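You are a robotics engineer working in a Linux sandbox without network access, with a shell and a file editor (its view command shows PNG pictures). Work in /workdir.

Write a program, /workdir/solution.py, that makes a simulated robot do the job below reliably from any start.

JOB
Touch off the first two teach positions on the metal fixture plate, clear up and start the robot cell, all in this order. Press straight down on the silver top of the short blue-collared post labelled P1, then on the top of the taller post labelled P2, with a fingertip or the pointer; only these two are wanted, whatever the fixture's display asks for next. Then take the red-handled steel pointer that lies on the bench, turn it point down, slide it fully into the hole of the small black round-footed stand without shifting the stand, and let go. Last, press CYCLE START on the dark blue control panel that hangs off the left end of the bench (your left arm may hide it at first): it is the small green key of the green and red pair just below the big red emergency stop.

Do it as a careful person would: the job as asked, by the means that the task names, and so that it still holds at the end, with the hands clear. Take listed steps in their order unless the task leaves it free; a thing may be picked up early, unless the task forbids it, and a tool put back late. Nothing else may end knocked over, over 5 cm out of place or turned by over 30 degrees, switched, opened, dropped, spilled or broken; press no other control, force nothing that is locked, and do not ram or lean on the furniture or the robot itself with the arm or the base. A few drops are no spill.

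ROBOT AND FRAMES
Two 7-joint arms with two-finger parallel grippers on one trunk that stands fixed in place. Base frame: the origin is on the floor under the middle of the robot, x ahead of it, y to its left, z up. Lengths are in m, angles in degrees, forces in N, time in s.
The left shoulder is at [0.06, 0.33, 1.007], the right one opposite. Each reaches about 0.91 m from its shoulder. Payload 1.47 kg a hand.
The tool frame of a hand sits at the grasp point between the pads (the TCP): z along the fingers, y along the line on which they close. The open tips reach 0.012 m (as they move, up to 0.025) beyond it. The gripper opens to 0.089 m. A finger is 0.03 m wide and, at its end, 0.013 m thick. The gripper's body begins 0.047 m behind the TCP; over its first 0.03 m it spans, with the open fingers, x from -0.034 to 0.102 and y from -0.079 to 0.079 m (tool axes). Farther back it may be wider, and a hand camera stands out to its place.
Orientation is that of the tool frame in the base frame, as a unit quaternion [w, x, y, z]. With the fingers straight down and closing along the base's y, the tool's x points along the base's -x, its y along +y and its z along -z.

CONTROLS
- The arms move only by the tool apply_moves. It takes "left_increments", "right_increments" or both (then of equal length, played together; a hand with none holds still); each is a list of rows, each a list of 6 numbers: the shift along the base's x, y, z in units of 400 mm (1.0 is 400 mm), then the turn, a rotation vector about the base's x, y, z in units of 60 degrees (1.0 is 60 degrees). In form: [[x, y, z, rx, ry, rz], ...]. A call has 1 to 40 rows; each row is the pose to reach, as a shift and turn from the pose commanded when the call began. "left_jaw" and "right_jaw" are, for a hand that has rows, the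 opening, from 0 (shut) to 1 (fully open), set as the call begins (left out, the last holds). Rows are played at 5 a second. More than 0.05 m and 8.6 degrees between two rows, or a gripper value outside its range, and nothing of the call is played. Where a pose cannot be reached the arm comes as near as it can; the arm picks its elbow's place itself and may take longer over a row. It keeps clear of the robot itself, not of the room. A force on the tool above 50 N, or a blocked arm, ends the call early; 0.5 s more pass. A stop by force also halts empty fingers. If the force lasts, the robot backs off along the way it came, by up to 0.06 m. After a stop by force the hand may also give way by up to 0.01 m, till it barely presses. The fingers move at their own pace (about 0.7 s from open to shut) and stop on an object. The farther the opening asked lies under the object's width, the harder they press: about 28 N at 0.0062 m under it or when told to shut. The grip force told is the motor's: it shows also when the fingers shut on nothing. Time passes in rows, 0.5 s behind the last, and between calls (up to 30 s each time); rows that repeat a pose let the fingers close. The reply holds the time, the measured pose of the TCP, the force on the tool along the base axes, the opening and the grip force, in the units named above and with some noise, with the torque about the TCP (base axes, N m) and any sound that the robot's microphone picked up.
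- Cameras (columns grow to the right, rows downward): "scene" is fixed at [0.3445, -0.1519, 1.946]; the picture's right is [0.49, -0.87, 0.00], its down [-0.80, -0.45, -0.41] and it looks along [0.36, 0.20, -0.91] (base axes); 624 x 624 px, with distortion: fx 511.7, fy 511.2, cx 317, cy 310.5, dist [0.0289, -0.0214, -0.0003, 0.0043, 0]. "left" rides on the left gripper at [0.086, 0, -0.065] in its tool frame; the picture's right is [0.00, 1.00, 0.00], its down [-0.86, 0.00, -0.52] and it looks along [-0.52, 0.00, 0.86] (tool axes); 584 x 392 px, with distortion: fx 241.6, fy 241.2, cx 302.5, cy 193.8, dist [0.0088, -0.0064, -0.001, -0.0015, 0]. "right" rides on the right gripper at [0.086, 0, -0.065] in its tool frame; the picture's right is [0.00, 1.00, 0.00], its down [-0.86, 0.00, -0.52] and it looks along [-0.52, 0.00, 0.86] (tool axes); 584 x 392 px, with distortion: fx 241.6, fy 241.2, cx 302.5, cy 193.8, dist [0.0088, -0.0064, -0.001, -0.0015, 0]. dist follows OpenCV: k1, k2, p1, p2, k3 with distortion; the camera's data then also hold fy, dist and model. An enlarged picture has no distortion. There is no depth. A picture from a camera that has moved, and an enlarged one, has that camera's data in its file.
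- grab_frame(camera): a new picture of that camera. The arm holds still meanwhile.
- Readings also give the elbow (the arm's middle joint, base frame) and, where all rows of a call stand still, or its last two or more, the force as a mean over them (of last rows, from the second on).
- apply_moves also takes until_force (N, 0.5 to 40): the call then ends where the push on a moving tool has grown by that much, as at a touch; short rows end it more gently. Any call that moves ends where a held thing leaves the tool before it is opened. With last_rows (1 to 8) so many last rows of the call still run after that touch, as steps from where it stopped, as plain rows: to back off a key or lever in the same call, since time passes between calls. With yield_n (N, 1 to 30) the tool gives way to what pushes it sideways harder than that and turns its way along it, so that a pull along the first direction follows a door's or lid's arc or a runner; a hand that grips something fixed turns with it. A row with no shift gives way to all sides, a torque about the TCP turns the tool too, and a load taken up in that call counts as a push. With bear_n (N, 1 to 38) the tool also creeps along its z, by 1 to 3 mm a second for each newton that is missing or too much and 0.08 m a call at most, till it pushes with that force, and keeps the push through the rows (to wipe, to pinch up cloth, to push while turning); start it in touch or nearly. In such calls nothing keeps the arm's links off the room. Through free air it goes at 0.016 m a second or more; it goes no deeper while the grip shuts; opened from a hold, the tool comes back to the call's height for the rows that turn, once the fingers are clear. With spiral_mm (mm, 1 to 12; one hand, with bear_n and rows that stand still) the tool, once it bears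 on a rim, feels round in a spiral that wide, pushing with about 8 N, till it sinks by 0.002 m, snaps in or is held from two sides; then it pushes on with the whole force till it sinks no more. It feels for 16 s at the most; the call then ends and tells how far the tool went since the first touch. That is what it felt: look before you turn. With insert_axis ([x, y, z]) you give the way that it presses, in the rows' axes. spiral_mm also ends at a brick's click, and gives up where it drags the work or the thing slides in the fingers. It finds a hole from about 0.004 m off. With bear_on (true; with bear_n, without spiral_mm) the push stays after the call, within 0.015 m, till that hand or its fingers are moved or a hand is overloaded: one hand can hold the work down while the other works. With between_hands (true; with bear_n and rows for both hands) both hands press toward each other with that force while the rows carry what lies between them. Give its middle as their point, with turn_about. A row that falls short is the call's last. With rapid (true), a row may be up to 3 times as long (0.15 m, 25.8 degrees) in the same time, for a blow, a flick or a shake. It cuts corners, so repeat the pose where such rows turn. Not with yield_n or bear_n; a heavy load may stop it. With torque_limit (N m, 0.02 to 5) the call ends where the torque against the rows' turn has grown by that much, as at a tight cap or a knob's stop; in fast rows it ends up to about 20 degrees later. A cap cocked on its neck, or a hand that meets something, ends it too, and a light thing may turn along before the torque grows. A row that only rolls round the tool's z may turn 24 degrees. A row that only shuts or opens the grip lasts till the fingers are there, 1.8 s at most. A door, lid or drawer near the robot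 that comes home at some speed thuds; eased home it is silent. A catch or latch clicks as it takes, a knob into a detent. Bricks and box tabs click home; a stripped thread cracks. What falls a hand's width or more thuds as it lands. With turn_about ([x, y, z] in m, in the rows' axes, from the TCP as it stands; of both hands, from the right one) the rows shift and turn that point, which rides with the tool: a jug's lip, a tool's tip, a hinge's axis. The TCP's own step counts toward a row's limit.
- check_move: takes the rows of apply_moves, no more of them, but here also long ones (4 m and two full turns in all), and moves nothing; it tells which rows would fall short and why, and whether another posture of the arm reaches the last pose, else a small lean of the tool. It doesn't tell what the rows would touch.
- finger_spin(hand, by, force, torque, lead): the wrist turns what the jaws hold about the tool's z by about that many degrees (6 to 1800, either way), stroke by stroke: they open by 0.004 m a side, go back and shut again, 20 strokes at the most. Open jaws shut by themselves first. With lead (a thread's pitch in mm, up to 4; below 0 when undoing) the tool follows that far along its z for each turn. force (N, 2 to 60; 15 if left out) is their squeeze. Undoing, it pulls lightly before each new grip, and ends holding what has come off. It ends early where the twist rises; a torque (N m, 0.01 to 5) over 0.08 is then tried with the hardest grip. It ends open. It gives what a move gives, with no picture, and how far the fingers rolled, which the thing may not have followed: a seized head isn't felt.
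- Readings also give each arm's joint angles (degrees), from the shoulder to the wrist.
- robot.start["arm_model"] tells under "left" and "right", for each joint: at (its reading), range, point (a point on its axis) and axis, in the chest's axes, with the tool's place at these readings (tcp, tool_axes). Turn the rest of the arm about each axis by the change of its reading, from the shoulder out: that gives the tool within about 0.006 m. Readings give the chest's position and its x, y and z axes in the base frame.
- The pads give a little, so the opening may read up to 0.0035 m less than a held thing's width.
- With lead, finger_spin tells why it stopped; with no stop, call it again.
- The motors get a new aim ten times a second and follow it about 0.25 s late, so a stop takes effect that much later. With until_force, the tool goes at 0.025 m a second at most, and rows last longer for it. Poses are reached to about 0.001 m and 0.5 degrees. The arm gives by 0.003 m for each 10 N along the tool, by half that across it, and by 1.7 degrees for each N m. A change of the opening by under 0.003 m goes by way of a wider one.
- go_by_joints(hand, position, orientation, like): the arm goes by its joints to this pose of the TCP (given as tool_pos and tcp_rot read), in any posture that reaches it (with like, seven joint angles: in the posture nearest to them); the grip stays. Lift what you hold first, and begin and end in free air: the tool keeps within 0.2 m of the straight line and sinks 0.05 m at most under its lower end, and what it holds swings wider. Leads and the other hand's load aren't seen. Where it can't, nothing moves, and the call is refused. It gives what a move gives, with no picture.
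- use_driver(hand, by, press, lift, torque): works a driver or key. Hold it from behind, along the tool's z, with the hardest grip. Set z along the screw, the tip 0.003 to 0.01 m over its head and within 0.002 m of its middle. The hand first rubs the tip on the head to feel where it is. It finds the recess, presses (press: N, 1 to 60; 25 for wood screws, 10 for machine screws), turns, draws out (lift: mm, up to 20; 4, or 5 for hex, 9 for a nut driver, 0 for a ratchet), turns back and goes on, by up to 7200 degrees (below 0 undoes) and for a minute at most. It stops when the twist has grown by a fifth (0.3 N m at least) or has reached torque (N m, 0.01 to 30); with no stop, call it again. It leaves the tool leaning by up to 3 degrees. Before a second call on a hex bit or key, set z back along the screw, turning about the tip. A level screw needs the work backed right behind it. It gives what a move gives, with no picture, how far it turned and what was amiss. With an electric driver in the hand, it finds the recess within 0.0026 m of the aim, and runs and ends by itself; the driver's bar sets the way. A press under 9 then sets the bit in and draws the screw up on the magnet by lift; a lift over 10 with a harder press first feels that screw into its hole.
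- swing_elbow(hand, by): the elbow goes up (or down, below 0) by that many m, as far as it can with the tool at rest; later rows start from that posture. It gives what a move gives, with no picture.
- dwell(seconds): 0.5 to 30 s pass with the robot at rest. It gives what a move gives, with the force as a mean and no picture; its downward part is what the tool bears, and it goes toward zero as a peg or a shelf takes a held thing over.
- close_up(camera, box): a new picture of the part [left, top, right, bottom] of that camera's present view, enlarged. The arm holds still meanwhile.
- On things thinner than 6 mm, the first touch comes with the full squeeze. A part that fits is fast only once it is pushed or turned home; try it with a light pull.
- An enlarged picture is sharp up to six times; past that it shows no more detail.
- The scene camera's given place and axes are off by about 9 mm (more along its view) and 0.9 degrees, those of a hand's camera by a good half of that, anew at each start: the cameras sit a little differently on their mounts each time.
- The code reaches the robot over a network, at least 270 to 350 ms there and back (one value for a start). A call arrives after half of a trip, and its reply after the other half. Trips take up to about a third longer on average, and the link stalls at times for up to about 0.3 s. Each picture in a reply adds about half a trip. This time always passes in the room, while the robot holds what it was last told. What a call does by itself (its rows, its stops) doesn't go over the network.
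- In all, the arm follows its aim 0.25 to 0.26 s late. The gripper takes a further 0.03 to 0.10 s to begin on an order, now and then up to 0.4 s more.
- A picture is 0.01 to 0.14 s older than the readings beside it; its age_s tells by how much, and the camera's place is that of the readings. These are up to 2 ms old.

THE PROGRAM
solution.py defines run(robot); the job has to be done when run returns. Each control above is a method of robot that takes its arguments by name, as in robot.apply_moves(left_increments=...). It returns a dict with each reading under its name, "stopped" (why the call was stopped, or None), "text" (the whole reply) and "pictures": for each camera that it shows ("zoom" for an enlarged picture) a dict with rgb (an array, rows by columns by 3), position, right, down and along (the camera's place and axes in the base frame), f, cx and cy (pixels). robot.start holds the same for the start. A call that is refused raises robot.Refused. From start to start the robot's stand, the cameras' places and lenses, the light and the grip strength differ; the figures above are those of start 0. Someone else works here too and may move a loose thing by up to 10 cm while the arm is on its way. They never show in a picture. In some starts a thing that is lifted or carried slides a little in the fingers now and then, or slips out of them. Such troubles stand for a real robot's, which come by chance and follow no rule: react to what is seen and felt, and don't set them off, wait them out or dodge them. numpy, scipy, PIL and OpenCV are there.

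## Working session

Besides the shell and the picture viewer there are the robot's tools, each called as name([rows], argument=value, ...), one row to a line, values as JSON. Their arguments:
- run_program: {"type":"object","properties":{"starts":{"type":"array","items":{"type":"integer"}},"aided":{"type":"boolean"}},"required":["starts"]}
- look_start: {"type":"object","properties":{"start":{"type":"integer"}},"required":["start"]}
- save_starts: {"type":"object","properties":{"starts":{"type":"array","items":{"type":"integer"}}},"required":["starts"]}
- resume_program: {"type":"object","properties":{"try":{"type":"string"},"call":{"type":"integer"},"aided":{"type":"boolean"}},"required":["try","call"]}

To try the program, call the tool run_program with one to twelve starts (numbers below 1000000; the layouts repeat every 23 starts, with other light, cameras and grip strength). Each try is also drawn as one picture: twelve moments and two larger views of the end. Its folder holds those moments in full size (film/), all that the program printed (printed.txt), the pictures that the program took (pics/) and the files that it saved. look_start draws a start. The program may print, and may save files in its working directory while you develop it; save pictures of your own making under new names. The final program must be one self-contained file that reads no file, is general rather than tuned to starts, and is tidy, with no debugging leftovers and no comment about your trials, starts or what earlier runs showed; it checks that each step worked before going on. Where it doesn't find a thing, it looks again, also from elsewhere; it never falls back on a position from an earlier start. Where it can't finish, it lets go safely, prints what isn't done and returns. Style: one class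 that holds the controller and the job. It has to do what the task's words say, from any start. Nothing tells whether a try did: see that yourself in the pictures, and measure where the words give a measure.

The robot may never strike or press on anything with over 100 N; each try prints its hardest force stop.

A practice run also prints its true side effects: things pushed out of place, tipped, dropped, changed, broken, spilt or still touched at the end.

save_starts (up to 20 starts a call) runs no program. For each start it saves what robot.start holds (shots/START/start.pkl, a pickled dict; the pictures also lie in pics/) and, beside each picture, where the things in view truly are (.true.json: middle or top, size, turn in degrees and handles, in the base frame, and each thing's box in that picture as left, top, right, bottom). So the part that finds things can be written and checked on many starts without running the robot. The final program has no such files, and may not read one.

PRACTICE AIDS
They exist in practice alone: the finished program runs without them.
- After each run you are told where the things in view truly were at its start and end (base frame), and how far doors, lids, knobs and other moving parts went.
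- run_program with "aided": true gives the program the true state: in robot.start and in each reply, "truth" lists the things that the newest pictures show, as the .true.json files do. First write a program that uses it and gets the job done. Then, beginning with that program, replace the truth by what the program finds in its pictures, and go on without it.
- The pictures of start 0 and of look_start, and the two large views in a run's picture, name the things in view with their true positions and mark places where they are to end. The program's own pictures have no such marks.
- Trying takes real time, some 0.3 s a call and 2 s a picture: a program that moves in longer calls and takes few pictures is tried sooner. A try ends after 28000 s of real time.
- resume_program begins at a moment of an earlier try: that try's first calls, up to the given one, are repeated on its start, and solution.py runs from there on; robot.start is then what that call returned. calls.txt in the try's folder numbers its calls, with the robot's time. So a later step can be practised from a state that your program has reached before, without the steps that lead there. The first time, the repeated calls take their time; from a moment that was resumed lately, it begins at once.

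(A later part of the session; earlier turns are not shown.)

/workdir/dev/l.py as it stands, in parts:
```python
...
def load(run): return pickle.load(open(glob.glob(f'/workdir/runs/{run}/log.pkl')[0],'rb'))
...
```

run_program(starts=[262,301,302,303,304,305,306,307,308,309,310,311])

```text
start 262: the program ran to its end; ended at 201 s after 137 calls; force stops 0; side effects: none; picture: runs/026_start262/film.png
truly, at the start (base frame, m): touch pad one middle [0.645, -0.24, 0.921], slid to -0.0 (shut 0.0, open 0.005); touch pad two middle [0.785, -0.25, 1.021], slid to -0.0 (shut 0.0, open 0.005); teach pointer middle [0.48, -0.242, 0.859], turned 0.0 degrees; pointer stand top [0.65, -0.1, 0.854], turned -90.0 degrees; cycle start key middle [0.88, 0.274, 1.118], slid to -0.0 (shut 0.0, open 0.002)
truly, at the end (base frame, m): touch pad one middle [0.645, -0.24, 0.921], slid to -0.0 (shut 0.0, open 0.005); touch pad two middle [0.785, -0.25, 1.021], slid to -0.0 (shut 0.0, open 0.005); teach pointer middle [0.652, -0.102, 0.926], turned 60.0 degrees; pointer stand top [0.65, -0.1, 0.854], turned -90.0 degrees; cycle start key middle [0.88, 0.274, 1.118], slid to -0.0 (shut 0.0, open 0.002); setup key ring middle [0.884, 0.373, 1.089], turned to 0.0 degrees (shut 0.0, open 360.0); black spare setup key middle [0.884, 0.373, 1.07], turned to -0.0 degrees (shut 0.0, open 80.0); control emergency stop middle [0.845, 0.271, 1.192], slid to 0.0 (shut 0.0, open 0.006); setup key middle [0.899, 0.365, 1.1], turned -116.0 degrees; cycle stop key middle [0.868, 0.249, 1.118], slid to -0.0 (shut 0.0, open 0.002); setup key switch middle [0.911, 0.36, 1.1], turned to -0.0 degrees (shut 0.0, open 90.0); alarm off button middle [0.888, 0.3, 1.04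], slid to -0.0 (shut 0.0, open 0.004); count zero key middle [0.908, 0.331, 1.15], slid to -0.0 (shut 0.0, open 0.002); lower out button middle [0.903, 0.331, 1.04], slid to -0.0 (shut 0.0, open 0.004); feed stop key middle [0.92, 0.357, 1.15], slid to -0.0 (shut 0.0, open 0.002); reset key middle [0.905, 0.325, 1.195], slid to -0.0 (shut 0.0, open 0.002)
truly, parts that move: touch pad one slides from 0 (shut) to 5 (open) mm: -0 at the start, -0 to 5 on the way, -0 at the end; touch pad two slides from 0 (shut) to 5 (open) mm: -0 at the start, -0 to 5 on the way, -0 at the end; cycle start key slides from 0 (shut) to 2 (open) mm: -0 at the start, -0 to 1.6 on the way, -0 at the end; control emergency stop slides from 0 (shut) to 6 (open) mm: 0 at the start, 0 to 0 on the way, 0 at the end; cycle stop key slides from 0 (shut) to 2 (open) mm: -0 at the start, -0 to -0 on the way, -0 at the end; del key slides from 0 (shut) to 2 (open) mm: -0 at the start, -0 to -0 on the way, -0 at the end; = key slides from 0 (shut) to 2 (open) mm: -0 at the start, -0 to -0 on the way, -0 at the end; letter u key slides from 0 (shut) to 2 (open) mm: -0 at the start, -0 to -0 on the way, -0 at the end
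Done: P1 and P2 touched off, pointer in its stand, CYCLE START pressed.
calls 109 t 200.8

start 301: the program ran to its end; ended at 320 s after 215 calls; force stops 0; side effects: none; picture: runs/026_start301/film.png
truly, at the start (base frame, m): touch pad one middle [0.595, -0.24, 0.921], slid to -0.0 (shut 0.0, open 0.005); touch pad two middle [0.735, -0.25, 1.021], slid to -0.0 (shut 0.0, open 0.005); teach pointer middle [0.43, -0.243, 0.859], turned 0.0 degrees; pointer stand top [0.6, -0.1, 0.854], turned -90.0 degrees; cycle start key middle [0.83, 0.274, 1.118], slid to -0.0 (shut 0.0, open 0.002)
truly, at the end (base frame, m): touch pad one middle [0.595, -0.24, 0.921], slid to -0.0 (shut 0.0, open 0.005); touch pad two middle [0.735, -0.25, 1.021], slid to -0.0 (shut 0.0, open 0.005); teach pointer middle [0.602, -0.103, 0.926], turned 107.0 degrees; pointer stand top [0.6, -0.1, 0.854], turned -90.0 degrees; cycle start key middle [0.83, 0.274, 1.118], slid to -0.0 (shut 0.0, open 0.002); control emergency stop middle [0.795, 0.27, 1.192], slid to 0.0 (shut 0.0, open 0.006); setup key ring middle [0.834, 0.372, 1.089], turned to 0.0 degrees (shut 0.0, open 360.0); black spare setup key middle [0.834, 0.372, 1.07], turned to -0.0 degrees (shut 0.0, open 80.0); setup key middle [0.849, 0.365, 1.1], turned -116.0 degrees; cycle stop key middle [0.818, 0.249, 1.118], slid to -0.0 (shut 0.0, open 0.002); setup key switch middle [0.861, 0.359, 1.1], turned to -0.0 degrees (shut 0.0, open 90.0); count zero key middle [0.858, 0.331, 1.15], slid to -0.0 (shut 0.0, open 0.002); alarm off button middle [0.838, 0.299, 1.04], slid to -0.0 (shut 0.0, open 0.004); lower out button middle [0.853, 0.33, 1.04], slid to -0.0 (shut 0.0, open 0.004); reset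 key middle [0.855, 0.325, 1.195], slid to -0.0 (shut 0.0, open 0.002); feed stop key middle [0.87, 0.356, 1.15], slid to -0.0 (shut 0.0, open 0.002)
truly, parts that move: touch pad one slides from 0 (shut) to 5 (open) mm: -0 at the start, -0 to 5 on the way, -0 at the end; touch pad two slides from 0 (shut) to 5 (open) mm: -0 at the start, -0 to 5 on the way, -0 at the end; cycle start key slides from 0 (shut) to 2 (open) mm: -0 at the start, -0 to 1.6 on the way, -0 at the end; control emergency stop slides from 0 (shut) to 6 (open) mm: 0 at the start, 0 to 0 on the way, 0 at the end; del key slides from 0 (shut) to 2 (open) mm: -0 at the start, -0 to -0 on the way, -0 at the end; letter u key slides from 0 (shut) to 2 (open) mm: -0 at the start, -0 to -0 on the way, -0 at the end; = key slides from 0 (shut) to 2 (open) mm: -0 at the start, -0 to -0 on the way, -0 at the end; cycle stop key slides from 0 (shut) to 2 (open) mm: -0 at the start, -0 to -0 on the way, -0 at the end
Done: P1 and P2 touched off, pointer in its stand, CYCLE START pressed.
calls 179 t 319.5

start 302: the program ran to its end; ended at 202 s after 138 calls; force stops 0; side effects: none; picture: runs/026_start302/film.png
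truly, at the start (base frame, m): touch pad one middle [0.645, -0.24, 0.921], slid to -0.0 (shut 0.0, open 0.005); touch pad two middle [0.785, -0.25, 1.021], slid to -0.0 (shut 0.0, open 0.005); teach pointer middle [0.48, -0.242, 0.859], turned 0.0 degrees; pointer stand top [0.65, -0.1, 0.854], turned -90.0 degrees; cycle start key middle [0.88, 0.274, 1.118], slid to -0.0 (shut 0.0, open 0.002); fixture key middle [0.587, -0.34, 0.941], turned -3.0 degrees; fixture key switch middle [0.601, -0.34, 0.941], turned to 90.0 degrees (shut 0.0, open 90.0); plain spare fixture key middle [0.571, -0.339, 0.909], turned to 0.0 degrees (shut 0.0, open 80.0)
truly, at the end (base frame, m): touch pad one middle [0.645, -0.24, 0.921], slid to -0.0 (shut 0.0, open 0.005); touch pad two middle [0.785, -0.25, 1.021], slid to -0.0 (shut 0.0, open 0.005); teach pointer middle [0.648, -0.1, 0.926], turned 63.0 degrees; pointer stand top [0.65, -0.1, 0.854], turned -90.0 degrees; cycle start key middle [0.88, 0.274, 1.118], slid to -0.0 (shut 0.0, open 0.002); setup key ring middle [0.884, 0.373, 1.089], turned to 0.0 degrees (shut 0.0, open 360.0); control emergency stop middle [0.845, 0.271, 1.192], slid to 0.0 (shut 0.0, open 0.006); black spare setup key middle [0.884, 0.373, 1.07], turned to -0.0 degrees (shut 0.0, open 80.0); setup key middle [0.899, 0.365, 1.1], turned -116.0 degrees; cycle stop key middle [0.868, 0.249, 1.118], slid to -0.0 (shut 0.0, open 0.002); setup key switch middle [0.911, 0.36, 1.1], turned to -0.0 degrees (shut 0.0, open 90.0); count zero key middle [0.908, 0.331, 1.15], slid to -0.0 (shut 0.0, open 0.002); alarm off button middle [0.888, 0.3, 1.04], slid to -0.0 (shut 0.0, open 0.004); lower out button middle [0.903, 0.331, 1.04], slid to -0.0 (shut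 0.0, open 0.004); reset key middle [0.905, 0.325, 1.195], slid to -0.0 (shut 0.0, open 0.002); feed stop key middle [0.92, 0.357, 1.15], slid to -0.0 (shut 0.0, open 0.002)
truly, parts that move: touch pad one slides from 0 (shut) to 5 (open) mm: -0 at the start, -0 to 5 on the way, -0 at the end; touch pad two slides from 0 (shut) to 5 (open) mm: -0 at the start, -0 to 4.8 on the way, -0 at the end; cycle start key slides from 0 (shut) to 2 (open) mm: -0 at the start, -0 to 1.6 on the way, -0 at the end; fixture key switch turns from 0 (shut) to 90 (open) degrees: 90 at the start, 90 to 90 on the way, 90 at the end; plain spare fixture key turns from 0 (shut) to 80 (open) degrees: 0 at the start, 0 to 0 on the way, 0 at the end; control emergency stop slides from 0 (shut) to 6 (open) mm: 0 at the start, 0 to 0 on the way, 0 at the end; del key slides from 0 (shut) to 2 (open) mm: -0 at the start, -0 to -0 on the way, -0 at the end; = key slides from 0 (shut) to 2 (open) mm: -0 at the start, -0 to -0 on the way, -0 at the end
Done: P1 and P2 touched off, pointer in its stand, CYCLE START pressed.
calls 107 t 202.1

start 303: the program ran to its end; ended at 321 s after 203 calls; force stops 0; side effects: none; picture: runs/026_start303/film.png
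truly, at the start (base frame, m): touch pad one middle [0.595, -0.29, 0.921], slid to -0.0 (shut 0.0, open 0.005); touch pad two middle [0.735, -0.3, 1.021], slid to -0.0 (shut 0.0, open 0.005); teach pointer middle [0.43, -0.293, 0.859], turned 0.0 degrees; pointer stand top [0.6, -0.15, 0.854], turned -90.0 degrees; cycle start key middle [0.83, 0.224, 1.118], slid to -0.0 (shut 0.0, open 0.002)
truly, at the end (base frame, m): touch pad one middle [0.595, -0.29, 0.921], slid to -0.0 (shut 0.0, open 0.005); touch pad two middle [0.735, -0.3, 1.021], slid to -0.0 (shut 0.0, open 0.005); teach pointer middle [0.598, -0.15, 0.926], turned 53.0 degrees; pointer stand top [0.6, -0.15, 0.854], turned -90.0 degrees; cycle start key middle [0.83, 0.224, 1.118], slid to -0.0 (shut 0.0, open 0.002); setup key ring middle [0.834, 0.322, 1.089], turned to 0.0 degrees (shut 0.0, open 360.0); control emergency stop middle [0.795, 0.22, 1.192], slid to 0.0 (shut 0.0, open 0.006); black spare setup key middle [0.834, 0.322, 1.07], turned to -0.0 degrees (shut 0.0, open 80.0); setup key middle [0.849, 0.315, 1.1], turned -116.0 degrees; cycle stop key middle [0.818, 0.199, 1.118], slid to -0.0 (shut 0.0, open 0.002); setup key switch middle [0.861, 0.309, 1.1], turned to -0.0 degrees (shut 0.0, open 90.0); count zero key middle [0.858, 0.281, 1.15], slid to -0.0 (shut 0.0, open 0.002); alarm off button middle [0.838, 0.249, 1.04], slid to -0.0 (shut 0.0, open 0.004); lower out button middle [0.853, 0.28, 1.04], slid to -0.0 (shut 0.0, open 0.004); reset key middle [0.855, 0.275, 1.195], slid to -0.0 (shut 0.0, open 0.002); feed stop key middle [0.87, 0.306, 1.15], slid to -0.0 (shut 0.0, open 0.002)
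truly, parts that move: touch pad one slides from 0 (shut) to 5 (open) mm: -0 at the start, -0 to 5 on the way, -0 at the end; touch pad two slides from 0 (shut) to 5 (open) mm: -0 at the start, -0 to 4.9 on the way, -0 at the end; cycle start key slides from 0 (shut) to 2 (open) mm: -0 at the start, -0 to 1.6 on the way, -0 at the end; control emergency stop slides from 0 (shut) to 6 (open) mm: 0 at the start, 0 to 0 on the way, 0 at the end; cycle stop key slides from 0 (shut) to 2 (open) mm: -0 at the start, -0 to -0 on the way, -0 at the end; del key slides from 0 (shut) to 2 (open) mm: -0 at the start, -0 to -0 on the way, -0 at the end; = key slides from 0 (shut) to 2 (open) mm: -0 at the start, -0 to -0 on the way, -0 at the end; letter u key slides from 0 (shut) to 2 (open) mm: -0 at the start, -0 to -0 on the way, -0 at the end
Done: P1 and P2 touched off, pointer in its stand, CYCLE START pressed.
calls 170 t 321.2

start 304: the program crashed; ended at 206 s after 119 calls; force stops 0; side effects: none; picture: runs/026_start304/film.png
truly, at the start (base frame, m): touch pad one middle [0.595, -0.24, 0.921], slid to -0.0 (shut 0.0, open 0.005); touch pad two middle [0.735, -0.25, 1.021], slid to -0.0 (shut 0.0, open 0.005); teach pointer middle [0.43, -0.243, 0.859], turned 0.0 degrees; pointer stand top [0.6, -0.1, 0.854], turned -90.0 degrees; cycle start key middle [0.83, 0.274, 1.118], slid to -0.0 (shut 0.0, open 0.002); fixture key middle [0.537, -0.34, 0.941], turned -3.0 degrees; fixture key switch middle [0.551, -0.34, 0.941], turned to 90.0 degrees (shut 0.0, open 90.0); plain spare fixture key middle [0.521, -0.339, 0.909], turned to 0.0 degrees (shut 0.0, open 80.0)
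truly, at the end (base frame, m): touch pad one middle [0.595, -0.24, 0.921], slid to -0.0 (shut 0.0, open 0.005); touch pad two middle [0.735, -0.25, 1.021], slid to -0.0 (shut 0.0, open 0.005); teach pointer middle [0.602, -0.043, 0.859], turned -82.0 degrees; pointer stand top [0.6, -0.1, 0.854], turned -90.0 degrees; cycle start key middle [0.83, 0.274, 1.118], slid to -0.0 (shut 0.0, open 0.002); pointer stand middle [0.6, -0.1, 0.88], turned -90.0 degrees; sponge middle [0.74, 0.0, 0.866]; control emergency stop middle [0.795, 0.27, 1.192], slid to 0.0 (shut 0.0, open 0.006); setup key ring middle [0.834, 0.372, 1.089], turned to 0.0 degrees (shut 0.0, open 360.0); fixture key middle [0.537, -0.34, 0.941], turned -3.0 degrees; fixture key switch middle [0.551, -0.34, 0.941], turned to 90.0 degrees (shut 0.0, open 90.0); fixture key ring middle [0.521, -0.34, 0.93], turned to 88.7 degrees (shut 0.0, open 360.0); black spare setup key middle [0.834, 0.372, 1.07], turned to -0.0 degrees (shut 0.0, open 80.0); setup key middle [0.849, 0.365, 1.1], turned -116.0 degrees; plain spare fixture key middle [0.521, -0.339, 0.909], turned to 0.0 degrees (shut 0.0, open 80.0); touch pad three middle [0.635, -0.34, 0.961], slid to -0.0 (shut 0.0, open 0.005)
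truly, parts that move: touch pad one slides from 0 (shut) to 5 (open) mm: -0 at the start, -0 to 5 on the way, -0 at the end; touch pad two slides from 0 (shut) to 5 (open) mm: -0 at the start, -0 to 5 on the way, -0 at the end; cycle start key slides from 0 (shut) to 2 (open) mm: -0 at the start, -0 to -0 on the way, -0 at the end; fixture key switch turns from 0 (shut) to 90 (open) degrees: 90 at the start, 90 to 90 on the way, 90 at the end; plain spare fixture key turns from 0 (shut) to 80 (open) degrees: 0 at the start, 0 to 0 on the way, 0 at the end; control emergency stop slides from 0 (shut) to 6 (open) mm: 0 at the start, 0 to 0 on the way, 0 at the end; cycle stop key slides from 0 (shut) to 2 (open) mm: -0 at the start, -0 to -0 on the way, -0 at the end; del key slides from 0 (shut) to 2 (open) mm: -0 at the start, -0 to -0 on the way, -0 at the end
 File "solution.py", line 186, in run
    step()
    ~~~~^^
  File "solution.py", line 1131, in w
    try: r = fn(self, *a, **k)
             ~~^^^^^^^^^^^^^^^
  File "solution.py", line 298, in stow_pointer
    self.insert()
    ~~~~~~~~~~~^^
  File "solution.py", line 1131, in w
    try: r = fn(self, *a, **k)
             ~~^^^^^^^^^^^^^^^
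  File "solution.py", line 569, in insert
    if not self.measure_held() or not self.fits_stand(azimuth):
           ~~~~~~~~~~~~~~~~~^^
  File "solution.py", line 1131, in w
    try: r = fn(self, *a, **k)
             ~~^^^^^^^^^^^^^^^
  File "solution.py", line 522, in measure_held
    butt, axis = self.held_pointer()
                 ~~~~~~~~~~~~~~~~~^^
  File "solution.py", line 479, in held_pointer
    return place + turn @ self.held[0], turn @ self.held[1]
                          ~~~~~~~~~^^^
TypeError: 'NoneType' object is not subscriptable

calls 98 t 205.4
Traceback (most recent call last):
  File "solution.py", line 1165, in run
    try: Job(robot).run()
         ~~~~~~~~~~~~~~^^
  File "solution.py", line 186, in run
    step()
    ~~~~^^
  File "solution.py", line 1131, in w
    try: r = fn(self, *a, **k)
             ~~^^^^^^^^^^^^^^^
  File "solution.py", line 298, in stow_pointer
    self.insert()
    ~~~~~~~~~~~^^
  File "solution.py", line 1131, in w
    try: r = fn(self, *a, **k)
             ~~^^^^^^^^^^^^^^^
  File "solution.py", line 569, in insert
    if not self.measure_held() or not self.fits_stand(azimuth):
           ~~~~~~~~~~~~~~~~~^^
  File "solution.py", line 1131, in w
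    try: r = fn(self, *a, **k)
             ~~^^^^^^^^^^^^^^^
  File "solution.py", line 522, in measure_held
    butt, axis = self.held_pointer()
                 ~~~~~~~~~~~~~~~~~^^
  File "solution.py", line 479, in held_pointer
    return place + turn @ self.held[0], turn @ self.held[1]
                          ~~~~~~~~~^^^
TypeError: 'NoneType' object is not subscriptable

start 305: the program ran to its end; ended at 229 s after 150 calls; force stops 0; side effects: none; picture: runs/026_start305/film.png
truly, at the start (base frame, m): touch pad one middle [0.645, -0.24, 0.921], slid to -0.0 (shut 0.0, open 0.005); touch pad two middle [0.785, -0.25, 1.021], slid to -0.0 (shut 0.0, open 0.005); teach pointer middle [0.48, -0.242, 0.859], turned 0.0 degrees; pointer stand top [0.65, -0.1, 0.854], turned -90.0 degrees; cycle start key middle [0.88, 0.274, 1.118], slid to -0.0 (shut 0.0, open 0.002); fixture key middle [0.587, -0.34, 0.941], turned -3.0 degrees; fixture key switch middle [0.601, -0.34, 0.941], turned to 90.0 degrees (shut 0.0, open 90.0); plain spare fixture key middle [0.571, -0.339, 0.909], turned to 0.0 degrees (shut 0.0, open 80.0)
truly, at the end (base frame, m): touch pad one middle [0.645, -0.24, 0.921], slid to -0.0 (shut 0.0, open 0.005); touch pad two middle [0.785, -0.25, 1.021], slid to -0.0 (shut 0.0, open 0.005); teach pointer middle [0.649, -0.098, 0.927], turned 55.0 degrees; pointer stand top [0.65, -0.1, 0.854], turned -90.0 degrees; cycle start key middle [0.88, 0.274, 1.118], slid to -0.0 (shut 0.0, open 0.002); setup key ring middle [0.884, 0.373, 1.089], turned to 0.0 degrees (shut 0.0, open 360.0); control emergency stop middle [0.845, 0.271, 1.192], slid to 0.0 (shut 0.0, open 0.006); black spare setup key middle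 [0.884, 0.373, 1.07], turned to -0.0 degrees (shut 0.0, open 80.0); setup key middle [0.899, 0.365, 1.1], turned -116.0 degrees; cycle stop key middle [0.868, 0.249, 1.118], slid to -0.0 (shut 0.0, open 0.002); setup key switch middle [0.911, 0.36, 1.1], turned to -0.0 degrees (shut 0.0, open 90.0); alarm off button middle [0.888, 0.3, 1.04], slid to -0.0 (shut 0.0, open 0.004); count zero key middle [0.908, 0.331, 1.15], slid to -0.0 (shut 0.0, open 0.002); lower out button middle [0.903, 0.331, 1.04], slid to -0.0 (shut 0.0, open 0.004); reset key middle [0.905, 0.325, 1.195], slid to -0.0 (shut 0.0, open 0.002); feed stop key middle [0.92, 0.357, 1.15], slid to -0.0 (shut 0.0, open 0.002)
truly, parts that move: touch pad one slides from 0 (shut) to 5 (open) mm: -0 at the start, -0 to 5 on the way, -0 at the end; touch pad two slides from 0 (shut) to 5 (open) mm: -0 at the start, -0 to 5 on the way, -0 at the end; cycle start key slides from 0 (shut) to 2 (open) mm: -0 at the start, -0 to 1.6 on the way, -0 at the end; fixture key switch turns from 0 (shut) to 90 (open) degrees: 90 at the start, 90 to 90 on the way, 90 at the end; plain spare fixture key turns from 0 (shut) to 80 (open) degrees: 0 at the start, 0 to 0 on the way, 0 at the end; control emergency stop slides from 0 (shut) to 6 (open) mm: 0 at the start, 0 to 0 on the way, 0 at the end; del key slides from 0 (shut) to 2 (open) mm: -0 at the start, -0 to -0 on the way, -0 at the end; setup key ring turns from 0 (shut) to 360 (open) degrees: 0 at the start, 0 to 0 on the way, 0 at the end
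Done: P1 and P2 touched off, pointer in its stand, CYCLE START pressed.
calls 118 t 228.5

start 306: the program ran to its end; ended at 206 s after 130 calls; force stops 0; side effects: none; picture: runs/026_start306/film.png
truly, at the start (base frame, m): touch pad one middle [0.595, -0.29, 0.921], slid to -0.0 (shut 0.0, open 0.005); touch pad two middle [0.735, -0.3, 1.021], slid to -0.0 (shut 0.0, open 0.005); teach pointer middle [0.43, -0.293, 0.859], turned 0.0 degrees; pointer stand top [0.6, -0.15, 0.854], turned -90.0 degrees; fixture key middle [0.537, -0.39, 0.941], turned -3.0 degrees; fixture key switch middle [0.551, -0.39, 0.941], turned to 90.0 degrees (shut 0.0, open 90.0); plain spare fixture key middle [0.521, -0.389, 0.909], turned to 0.0 degrees (shut 0.0, open 80.0)
truly, at the end (base frame, m): touch pad one middle [0.595, -0.29, 0.921], slid to -0.0 (shut 0.0, open 0.005); touch pad two middle [0.735, -0.3, 1.021], slid to -0.0 (shut 0.0, open 0.005); teach pointer middle [0.597, -0.148, 0.926], turned 59.0 degrees; pointer stand top [0.6, -0.15, 0.854], turned -90.0 degrees; cycle start key middle [0.83, 0.224, 1.118], slid to -0.0 (shut 0.0, open 0.002); setup key ring middle [0.834, 0.322, 1.089], turned to 0.0 degrees (shut 0.0, open 360.0); control emergency stop middle [0.795, 0.22, 1.192], slid to 0.0 (shut 0.0, open 0.006); black spare setup key middle [0.834, 0.322, 1.07], turned to -0.0 degrees (shut 0.0, open 80.0); setup key middle [0.849, 0.315, 1.1], turned -116.0 degrees; cycle stop key middle [0.818, 0.199, 1.118], slid to -0.0 (shut 0.0, open 0.002); setup key switch middle [0.861, 0.309, 1.1], turned to -0.0 degrees (shut 0.0, open 90.0); alarm off button middle [0.838, 0.249, 1.04], slid to -0.0 (shut 0.0, open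 0.004); count zero key middle [0.858, 0.281, 1.15], slid to -0.0 (shut 0.0, open 0.002); lower out button middle [0.853, 0.28, 1.04], slid to -0.0 (shut 0.0, open 0.004); reset key middle [0.855, 0.275, 1.195], slid to -0.0 (shut 0.0, open 0.002); feed stop key middle [0.87, 0.306, 1.15], slid to -0.0 (shut 0.0, open 0.002)
truly, parts that move: touch pad one slides from 0 (shut) to 5 (open) mm: -0 at the start, -0 to 5 on the way, -0 at the end; touch pad two slides from 0 (shut) to 5 (open) mm: -0 at the start, -0 to 5 on the way, -0 at the end; fixture key switch turns from 0 (shut) to 90 (open) degrees: 90 at the start, 90 to 90 on the way, 90 at the end; plain spare fixture key turns from 0 (shut) to 80 (open) degrees: 0 at the start, 0 to 0 on the way, 0 at the end; control emergency stop slides from 0 (shut) to 6 (open) mm: 0 at the start, 0 to 0 on the way, 0 at the end; del key slides from 0 (shut) to 2 (open) mm: -0 at the start, -0 to -0 on the way, -0 at the end; letter u key slides from 0 (shut) to 2 (open) mm: -0 at the start, -0 to -0 on the way, -0 at the end; setup key ring turns from 0 (shut) to 360 (open) degrees: 0 at the start, 0 to 0 on the way, 0 at the end
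Done: P1 and P2 touched off, pointer in its stand, CYCLE START pressed.
calls 105 t 205.8

start 307: the program ran to its end; ended at 202 s after 131 calls; force stops 0; side effects: none; picture: runs/026_start307/film.png
truly, at the start (base frame, m): touch pad one middle [0.595, -0.24, 0.921], slid to -0.0 (shut 0.0, open 0.005); touch pad two middle [0.735, -0.25, 1.021], slid to -0.0 (shut 0.0, open 0.005); teach pointer middle [0.43, -0.243, 0.859], turned 0.0 degrees; pointer stand top [0.6, -0.1, 0.854], turned -90.0 degrees; cycle start key middle [0.83, 0.274, 1.118], slid to -0.0 (shut 0.0, open 0.002); fixture key middle [0.537, -0.34, 0.941], turned -3.0 degrees; fixture key switch middle [0.551, -0.34, 0.941], turned to 90.0 degrees (shut 0.0, open 90.0); plain spare fixture key middle [0.521, -0.339, 0.909], turned to 0.0 degrees (shut 0.0, open 80.0); touch pad three middle [0.635, -0.34, 0.961], slid to -0.0 (shut 0.0, open 0.005)
truly, at the end (base frame, m): touch pad one middle [0.595, -0.24, 0.921], slid to -0.0 (shut 0.0, open 0.005); touch pad two middle [0.735, -0.25, 1.021], slid to -0.0 (shut 0.0, open 0.005); teach pointer middle [0.598, -0.098, 0.926], turned 61.0 degrees; pointer stand top [0.6, -0.1, 0.854], turned -90.0 degrees; cycle start key middle [0.83, 0.274, 1.118], slid to -0.0 (shut 0.0, open 0.002); setup key ring middle [0.834, 0.372, 1.089], turned to 0.0 degrees (shut 0.0, open 360.0); control emergency stop middle [0.795, 0.27, 1.192], slid to 0.0 (shut 0.0, open 0.006); black spare setup key middle [0.834, 0.372, 1.07], turned to -0.0 degrees (shut 0.0, open 80.0); setup key middle [0.849, 0.365, 1.1], turned -116.0 degrees; cycle stop key middle [0.818, 0.249, 1.118], slid to -0.0 (shut 0.0, open 0.002);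 setup key switch middle [0.861, 0.359, 1.1], turned to -0.0 degrees (shut 0.0, open 90.0); alarm off button middle [0.838, 0.299, 1.04], slid to -0.0 (shut 0.0, open 0.004); count zero key middle [0.858, 0.331, 1.15], slid to -0.0 (shut 0.0, open 0.002); lower out button middle [0.853, 0.33, 1.04], slid to -0.0 (shut 0.0, open 0.004); reset key middle [0.855, 0.325, 1.195], slid to -0.0 (shut 0.0, open 0.002); feed stop key middle [0.87, 0.356, 1.15], slid to -0.0 (shut 0.0, open 0.002)
truly, parts that move: touch pad one slides from 0 (shut) to 5 (open) mm: -0 at the start, -0 to 5 on the way, -0 at the end; touch pad two slides from 0 (shut) to 5 (open) mm: -0 at the start, -0 to 5 on the way, -0 at the end; cycle start key slides from 0 (shut) to 2 (open) mm: -0 at the start, -0 to 1.6 on the way, -0 at the end; fixture key switch turns from 0 (shut) to 90 (open) degrees: 90 at the start, 90 to 90 on the way, 90 at the end; plain spare fixture key turns from 0 (shut) to 80 (open) degrees: 0 at the start, 0 to 0 on the way, 0 at the end; touch pad three slides from 0 (shut) to 5 (open) mm: -0 at the start, -0 to -0 on the way, -0 at the end; control emergency stop slides from 0 (shut) to 6 (open) mm: 0 at the start, 0 to 0 on the way, 0 at the end; del key slides from 0 (shut) to 2 (open) mm: -0 at the start, -0 to -0 on the way, -0 at the end
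Done: P1 and P2 touched off, pointer in its stand, CYCLE START pressed.
calls 106 t 201.7

start 308: the program ran to its end; ended at 196 s after 138 calls; force stops 0; side effects: none; picture: runs/026_start308/film.png
truly, at the start (base frame, m): touch pad one middle [0.645, -0.24, 0.921], slid to -0.0 (shut 0.0, open 0.005); touch pad two middle [0.785, -0.25, 1.021], slid to -0.0 (shut 0.0, open 0.005); teach pointer middle [0.48, -0.243, 0.859], turned 0.0 degrees; pointer stand top [0.65, -0.1, 0.854], turned -90.0 degrees; cycle start key middle [0.88, 0.274, 1.118], slid to -0.0 (shut 0.0, open 0.002); fixture key middle [0.587, -0.34, 0.941], turned -3.0 degrees; fixture key switch middle [0.601, -0.34, 0.941], turned to 90.0 degrees (shut 0.0, open 90.0); plain spare fixture key middle [0.571, -0.339, 0.909], turned to 0.0 degrees (shut 0.0, open 80.0)
truly, at the end (base frame, m): touch pad one middle [0.645, -0.24, 0.921], slid to -0.0 (shut 0.0, open 0.005); touch pad two middle [0.785, -0.25, 1.021], slid to -0.0 (shut 0.0, open 0.005); teach pointer middle [0.648, -0.099, 0.926], turned 60.0 degrees; pointer stand top [0.65, -0.1, 0.854], turned -90.0 degrees; cycle start key middle [0.88, 0.274, 1.118], slid to -0.0 (shut 0.0, open 0.002); setup key ring middle [0.884, 0.372, 1.089], turned to 0.0 degrees (shut 0.0, open 360.0); control emergency stop middle [0.845, 0.27, 1.192], slid to 0.0 (shut 0.0, open 0.006); black spare setup key middle [0.884, 0.372, 1.07], turned to -0.0 degrees (shut 0.0, open 80.0); setup key middle [0.899, 0.365, 1.1], turned -116.0 degrees; cycle stop key middle [0.868, 0.249, 1.118], slid to -0.0 (shut 0.0, open 0.002); setup key switch middle [0.911, 0.359, 1.1], turned to -0.0 degrees (shut 0.0, open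 90.0); count zero key middle [0.908, 0.331, 1.15], slid to -0.0 (shut 0.0, open 0.002); alarm off button middle [0.888, 0.299, 1.04], slid to -0.0 (shut 0.0, open 0.004); lower out button middle [0.903, 0.33, 1.04], slid to -0.0 (shut 0.0, open 0.004); reset key middle [0.905, 0.325, 1.195], slid to -0.0 (shut 0.0, open 0.002); feed stop key middle [0.92, 0.356, 1.15], slid to -0.0 (shut 0.0, open 0.002)
truly, parts that move: touch pad one slides from 0 (shut) to 5 (open) mm: -0 at the start, -0 to 5 on the way, -0 at the end; touch pad two slides from 0 (shut) to 5 (open) mm: -0 at the start, -0 to 5 on the way, -0 at the end; cycle start key slides from 0 (shut) to 2 (open) mm: -0 at the start, -0 to 1.6 on the way, -0 at the end; fixture key switch turns from 0 (shut) to 90 (open) degrees: 90 at the start, 90 to 90 on the way, 90 at the end; plain spare fixture key turns from 0 (shut) to 80 (open) degrees: 0 at the start, 0 to 0 on the way, 0 at the end; control emergency stop slides from 0 (shut) to 6 (open) mm: 0 at the start, 0 to 0 on the way, 0 at the end; black spare setup key turns from 0 (shut) to 80 (open) degrees: -0 at the start, -0 to -0 on the way, -0 at the end; reset key slides from 0 (shut) to 2 (open) mm: -0 at the start, -0 to -0 on the way, -0 at the end
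Done: P1 and P2 touched off, pointer in its stand, CYCLE START pressed.
calls 107 t 195.8

start 309: the program ran to its end; ended at 205 s after 131 calls; force stops 0; side effects: none; picture: runs/026_start309/film.png
truly, at the start (base frame, m): touch pad one middle [0.595, -0.29, 0.921], slid to -0.0 (shut 0.0, open 0.005); touch pad two middle [0.735, -0.3, 1.021], slid to -0.0 (shut 0.0, open 0.005); teach pointer middle [0.43, -0.293, 0.859], turned 0.0 degrees; pointer stand top [0.6, -0.15, 0.854], turned -90.0 degrees; cycle start key middle [0.83, 0.224, 1.118], slid to -0.0 (shut 0.0, open 0.002)
truly, at the end (base frame, m): touch pad one middle [0.595, -0.29, 0.921], slid to -0.0 (shut 0.0, open 0.005); touch pad two middle [0.735, -0.3, 1.021], slid to -0.0 (shut 0.0, open 0.005); teach pointer middle [0.597, -0.149, 0.926], turned 61.0 degrees; pointer stand top [0.6, -0.15, 0.854], turned -90.0 degrees; cycle start key middle [0.83, 0.224, 1.118], slid to -0.0 (shut 0.0, open 0.002); setup key ring middle [0.834, 0.322, 1.089], turned to 0.0 degrees (shut 0.0, open 360.0); control emergency stop middle [0.795, 0.22, 1.192], slid to 0.0 (shut 0.0, open 0.006); black spare setup key middle [0.834, 0.322, 1.07], turned to -0.0 degrees (shut 0.0, open 80.0); setup key middle [0.849, 0.315, 1.1], turned -116.0 degrees; cycle stop key middle [0.818, 0.199, 1.118], slid to -0.0 (shut 0.0, open 0.002); setup key switch middle [0.861, 0.309, 1.1], turned to -0.0 degrees (shut 0.0, open 90.0); alarm off button middle [0.838, 0.249, 1.04], slid to -0.0 (shut 0.0, open 0.004); count zero key middle [0.858, 0.281, 1.15], slid to -0.0 (shut 0.0, open 0.002); lower out button middle [0.853, 0.28, 1.04], slid to -0.0 (shut 0.0, open 0.004); reset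 key middle [0.855, 0.275, 1.195], slid to -0.0 (shut 0.0, open 0.002); feed stop key middle [0.87, 0.306, 1.15], slid to -0.0 (shut 0.0, open 0.002)
truly, parts that move: touch pad one slides from 0 (shut) to 5 (open) mm: -0 at the start, -0 to 5 on the way, -0 at the end; touch pad two slides from 0 (shut) to 5 (open) mm: -0 at the start, -0 to 4.8 on the way, -0 at the end; cycle start key slides from 0 (shut) to 2 (open) mm: -0 at the start, -0 to 1.6 on the way, -0 at the end; control emergency stop slides from 0 (shut) to 6 (open) mm: 0 at the start, 0 to 0 on the way, 0 at the end; cycle stop key slides from 0 (shut) to 2 (open) mm: -0 at the start, -0 to -0 on the way, -0 at the end; del key slides from 0 (shut) to 2 (open) mm: -0 at the start, -0 to -0 on the way, -0 at the end; letter u key slides from 0 (shut) to 2 (open) mm: -0 at the start, -0 to -0 on the way, -0 at the end; black spare setup key turns from 0 (shut) to 80 (open) degrees: -0 at the start, -0 to -0 on the way, -0 at the end
Done: P1 and P2 touched off, pointer in its stand, CYCLE START pressed.
calls 106 t 204.7

start 310: the program ran to its end; ended at 316 s after 197 calls; force stops 0; side effects: none; picture: runs/026_start310/film.png
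truly, at the start (base frame, m): touch pad one middle [0.595, -0.24, 0.921], slid to -0.0 (shut 0.0, open 0.005); touch pad two middle [0.735, -0.25, 1.021], slid to -0.0 (shut 0.0, open 0.005); teach pointer middle [0.43, -0.243, 0.859], turned 0.0 degrees; pointer stand top [0.6, -0.1, 0.854], turned -90.0 degrees; cycle start key middle [0.83, 0.274, 1.118], slid to -0.0 (shut 0.0, open 0.002)
truly, at the end (base frame, m): touch pad one middle [0.595, -0.24, 0.921], slid to -0.0 (shut 0.0, open 0.005); touch pad two middle [0.735, -0.25, 1.021], slid to -0.0 (shut 0.0, open 0.005); teach pointer middle [0.603, -0.101, 0.926], turned -38.0 degrees; pointer stand top [0.6, -0.1, 0.854], turned -90.0 degrees; cycle start key middle [0.83, 0.274, 1.118], slid to -0.0 (shut 0.0, open 0.002); control emergency stop middle [0.795, 0.27, 1.192], slid to 0.0 (shut 0.0, open 0.006); setup key ring middle [0.834, 0.372, 1.089], turned to 0.0 degrees (shut 0.0, open 360.0); black spare setup key middle [0.834, 0.372, 1.07], turned to -0.0 degrees (shut 0.0, open 80.0); setup key middle [0.849, 0.365, 1.1], turned -116.0 degrees; cycle stop key middle [0.818, 0.249, 1.118], slid to -0.0 (shut 0.0, open 0.002); setup key switch middle [0.861, 0.359, 1.1], turned to -0.0 degrees (shut 0.0, open 90.0); alarm off button middle [0.838, 0.299, 1.04], slid to -0.0 (shut 0.0, open 0.004); count zero key middle [0.858, 0.331, 1.15], slid to -0.0 (shut 0.0, open 0.002); lower out button middle [0.853, 0.33, 1.04], slid to -0.0 (shut 0.0, open 0.004); reset key middle [0.855, 0.325, 1.195], slid to -0.0 (shut 0.0, open 0.002); feed stop key middle [0.87, 0.356, 1.15], slid to -0.0 (shut 0.0, open 0.002)
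truly, parts that move: touch pad one slides from 0 (shut) to 5 (open) mm: -0 at the start, -0 to 5 on the way, -0 at the end; touch pad two slides from 0 (shut) to 5 (open) mm: -0 at the start, -0 to 5 on the way, -0 at the end; cycle start key slides from 0 (shut) to 2 (open) mm: -0 at the start, -0 to 1.6 on the way, -0 at the end; control emergency stop slides from 0 (shut) to 6 (open) mm: 0 at the start, 0 to 0 on the way, 0 at the end; del key slides from 0 (shut) to 2 (open) mm: -0 at the start, -0 to -0 on the way, -0 at the end; letter u key slides from 0 (shut) to 2 (open) mm: -0 at the start, -0 to -0 on the way, -0 at the end; cycle stop key slides from 0 (shut) to 2 (open) mm: -0 at the start, -0 to -0 on the way, -0 at the end; = key slides from 0 (shut) to 2 (open) mm: -0 at the start, -0 to -0 on the way, -0 at the end
Done: P1 and P2 touched off, pointer in its stand, CYCLE START pressed.
calls 164 t 315.9

start 311: the program ran to its end; ended at 207 s after 137 calls; force stops 0; side effects: none; picture: runs/026_start311/film.png
truly, at the start (base frame, m): touch pad one middle [0.645, -0.24, 0.921], slid to -0.0 (shut 0.0, open 0.005); touch pad two middle [0.785, -0.25, 1.021], slid to -0.0 (shut 0.0, open 0.005); teach pointer middle [0.48, -0.242, 0.859], turned 0.0 degrees; pointer stand top [0.65, -0.1, 0.854], turned -90.0 degrees; cycle start key middle [0.88, 0.274, 1.118], slid to -0.0 (shut 0.0, open 0.002)
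truly, at the end (base frame, m): touch pad one middle [0.645, -0.24, 0.921], slid to -0.0 (shut 0.0, open 0.005); touch pad two middle [0.785, -0.25, 1.021], slid to -0.0 (shut 0.0, open 0.005); teach pointer middle [0.648, -0.098, 0.927], turned 60.0 degrees; pointer stand top [0.65, -0.1, 0.854], turned -90.0 degrees; cycle start key middle [0.88, 0.274, 1.118], slid to -0.0 (shut 0.0, open 0.002); control emergency stop middle [0.845, 0.271, 1.192], slid to 0.0 (shut 0.0, open 0.006); setup key ring middle [0.884, 0.373, 1.089], turned to 0.0 degrees (shut 0.0, open 360.0); black spare setup key middle [0.884, 0.373, 1.07], turned to -0.0 degrees (shut 0.0, open 80.0); setup key middle [0.899, 0.365, 1.1], turned -116.0 degrees; cycle stop key middle [0.868, 0.249, 1.118], slid to -0.0 (shut 0.0, open 0.002); setup key switch middle [0.911, 0.36, 1.1], turned to -0.0 degrees (shut 0.0, open 90.0); count zero key middle [0.908, 0.331, 1.15], slid to -0.0 (shut 0.0, open 0.002); alarm off button middle [0.888, 0.3, 1.04], slid to -0.0 (shut 0.0, open 0.004); lower out button middle [0.903, 0.331, 1.04], slid to -0.0 (shut 0.0, open 0.004); reset key middle [0.905, 0.325, 1.195], slid to -0.0 (shut 0.0, open 0.002); feed stop key middle [0.92, 0.357, 1.15], slid to -0.0 (shut 0.0, open 0.002)
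truly, parts that move: touch pad one slides from 0 (shut) to 5 (open) mm: -0 at the start, -0 to 5 on the way, -0 at the end; touch pad two slides from 0 (shut) to 5 (open) mm: -0 at the start, -0 to 4.5 on the way, -0 at the end; cycle start key slides from 0 (shut) to 2 (open) mm: -0 at the start, -0 to 1.6 on the way, -0 at the end; control emergency stop slides from 0 (shut) to 6 (open) mm: 0 at the start, 0 to 0 on the way, 0 at the end; cycle stop key slides from 0 (shut) to 2 (open) mm: -0 at the start, -0 to -0 on the way, -0 at the end; del key slides from 0 (shut) to 2 (open) mm: -0 at the start, -0 to -0 on the way, -0 at the end; = key slides from 0 (shut) to 2 (open) mm: -0 at the start, -0 to -0 on the way, -0 at the end; letter u key slides from 0 (shut) to 2 (open) mm: -0 at the start, -0 to -0 on the way, -0 at the end
Done: P1 and P2 touched off, pointer in its stand, CYCLE START pressed.
calls 109 t 206.7
```

```bash
cd /workdir && python3 dev/sm.py 026 | cut -c1-300
```

```text
026_start262 109 F6 prT prT msF A(40,1,0.038) pickT mhT mhT hovT inT STT prT | Done:
026_start301 179 F6 prT prT A(40,1,0.038) pickT LOST#77 STOP#77 STF A(0,1,0.1) LOST#102 STOP#102 pickF A(0,1,0.085) pickF LAY A(40,1,0.038) pickT mhT mhT hovT inT STT prT | Done:
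026_start302 107 F6 prT prT msF A(40,1,0.038) pickT mhT mhT hovT inT STT prT | Done:
026_start303 170 F7 prT prT A(40,1,0.038) LOST#58 STOP#58 pickT A(40,1,0.038) pickT LOST#70 STOP#70 A(0,1,0.055) pickF LAY A(40,1,0.038) pickT LOST#99 STOP#99 A(30,1,0.038) pickT A(30,1,0.038) pickT mhT mhT hovT inT STT prT | Done:
026_start304 98 F5 prT prT A(40,1,0.038) pickT ROLL pickF ROLL pickF A(40,1,0.028) pickT |  File
026_start305 118 F6 prT prT msF A(40,1,0.038) pickT A(40,1,0.038) pickT mhT mhT hovT inT STT prT | Done:
026_start306 105 F5 prT prT A(40,1,0.038) pickT mhT mhT hovT inT STT prT | Done:
026_start307 106 F6 prT prT A(40,1,0.038) pickT mhT mhT hovT inT STT prT | Done:
026_start308 107 F6 prT prT msF A(40,1,0.038) pickT mhT mhT hovT inT STT prT | Done:
026_start309 106 F6 prT prT A(40,1,0.038) pickT mhT mhT hovT inT STT prT | Done:
026_start310 164 F7 prT prT A(40,1,0.038) pickT LOST#59 STOP#59 A(0,1,0.055) pickF LAY A(40,1,0.038) pickT LOST#88 STOP#88 A(0,1,0.055) pickF LAY A(40,1,0.038) pickT mhT mhT hovT inT STT prT | Done:
026_start311 109 F7 prT prT msF A(40,1,0.038) pickT mhT mhT hovT inT STT prT | Done:
```

```bash
cd /workdir && grep -v "support\|in_reach True\|^ *stand \|=travel True" runs/026_start304/trace.txt | awk '/find_pointer/{p=1} p' | grep -v "spot_pointer\|=find_pointer\|^ pick_up\|  approach" | cut -c1-125 | head -90 | awk 'NR<32||NR>56'; python3 - <<'E'
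import pickle
L=pickle.load(open('/workdir/runs/026_start304/log.pkl','rb'))
for e in L[-3:]: print(e['n'],e['control'],e['state']['right_gripper_width'],e['state']['right_grasp_force'],e['state']['text'][:0], 'left the tool' in e['state']['text'])
E
```

```text
 find_pointer 
  #47 t90 grab_frame
   #48 t90 close_up
   travel right [0.4305, -0.2773, 0.9277] R(90,40,90)
    #49 t95 apply_moves r [0.4261, -0.242, 1.053] F[0.2, -0.7, -0.3] w0.0361 el1.24 j7 -18
    #50 t97 apply_moves r [0.4296, -0.275, 0.9293] F[-0.6, 0.8, 0.1] w0.0361 el1.16 j7 -73
  =approach (40,1,0.038)
  #51 t97 grab_frame
   #52 t97 close_up
  #53 t100 apply_moves r [0.4305, -0.2769, 0.9125] F[0.7, 0.2, -0.5] w0.0361 el1.16 j7 -74
  #54 t103 apply_moves r [0.4313, -0.2785, 0.8862] F[1.0, -0.3, 0.1] w0.0361 el1.15 j7 -74
  #55 t105 apply_moves r [0.4294, -0.2771, 0.8786] F[-0.7, 0.3, -0.7] w0.0361 el1.15 j7 -75 STOP stopped in row 8 (right hand
  #56 t107 apply_moves r [0.4296, -0.2774, 0.8805] F[-0.6, 0.0, 0.7] w0.0361 el1.15 j7 -75
  #57 t109 apply_moves r [0.4296, -0.2775, 0.8805] F[0.0, -0.3, -0.8] w0.0002 el1.15 j7 -75
  #58 t111 apply_moves r [0.4296, -0.2775, 0.8805] F[-0.2, 0.7, 0.4] w0.036 el1.15 j7 -75
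  #59 t113 apply_moves r [0.4296, -0.2776, 0.9293] F[-0.1, 0.9, 0.2] w0.036 el1.16 j7 -73
 =pick_up True
 find_pointer 
  #60 t113 grab_frame
  travel right (0.42,-0.2,1.18) R(0,32,0)
   #61 t117 apply_moves r [0.4262, -0.2378, 1.0543] F[-1.0, 0.5, -1.6] w0.036 el1.24 j7 -19
   #62 t119 apply_moves r [0.4178, -0.2004, 1.1802] F[-0.3, -0.4, -0.3] w0.036 el1.27 j7 35
  #63 t119 grab_frame
   #64 t119 close_up
  roll_clear ([0.4695, -0.3821, 0.8583],[0.3981, 0.9173, -0.0])
   #65 t124 apply_moves r [0.4178, -0.2005, 1.1802] F[0.2, 1.0, 0.2] w0.0 el1.27 j7 35
   travel right [0.472, -0.3764, 0.9442] R(-23,40,67)
    #66 t127 apply_moves r [0.4734, -0.3753, 0.9449] F[-0.1, -0.1, -0.5] w0.0 el1.25 j7 2
   #67 t129 apply_moves r [0.4716, -0.3762, 0.9232] F[-0.4, -0.2, -0.3] w0.0 el1.25 j7 -1
   #68 t134 apply_moves r [0.4737, -0.3782, 0.8917] F[0.2, -0.5, 0.3] w0.0 el1.25 j7 -4 STOP stopped in row 23 (right hand): 
   #69 t139 apply_moves r [0.4539, -0.3702, 0.892] F[-1.0, 0.2, 5.2] w0.0 el1.25 j7 -4
  #87 t181 grab_frame
   #88 t181 close_up
  #89 t184 apply_moves r [0.4601, -0.3485, 0.9136] F[0.3, -0.2, -1.0] w0.0361 el1.17 j7 -64
  #90 t187 apply_moves r [0.4613, -0.3479, 0.8855] F[0.3, -0.4, -0.6] w0.0361 el1.17 j7 -65
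  #91 t189 apply_moves r [0.4609, -0.3485, 0.8786] F[0.1, 0.3, 0.9] w0.0361 el1.17 j7 -66 STOP stopped in row 8 (right hand):
  #92 t190 apply_moves r [0.4608, -0.3484, 0.8808] F[-0.1, 0.0, 0.4] w0.0361 el1.17 j7 -66
  #93 t193 apply_moves r [0.4608, -0.3485, 0.8808] F[-0.5, 0.3, -0.5] w0.0178 el1.17 j7 -66
  #94 t195 apply_moves r [0.4598, -0.3479, 0.9286] F[0.9, 0.4, -1.7] w0.0178 el1.17 j7 -63
 =pick_up True
 insert 
  =free_spot [0.43, -0.18, 0.8494]
  travel right [0.4105, -0.1687, 1.0065] R(150,50,-30)
   #95 t199 apply_moves r [0.4364, -0.2578, 0.9673] F[1.0, 0.2, -1.5] w0.0178 el1.23 j7 -61
   #96 t202 apply_moves r [0.4108, -0.1685, 1.0071] F[0.6, 0.6, -2.1] w0.0178 el1.29 j7 -70
  travel right [0.5292, -0.0592, 1.0306] R(150,50,-30)
   #97 t205 apply_moves r [0.5287, -0.0595, 1.0291] F[-0.1, -0.3, 0.7] w0.0 el1.30 j7 -76
  measure_stand [0.6006, -0.1005, 0.8485]
   #98 t205 close_up
  =measure_stand True
  measure_held 
96 apply_moves 0.0178 27.8  False
97 apply_moves 0.0 22.9  False
98 close_up 0.0 22.9  False
```

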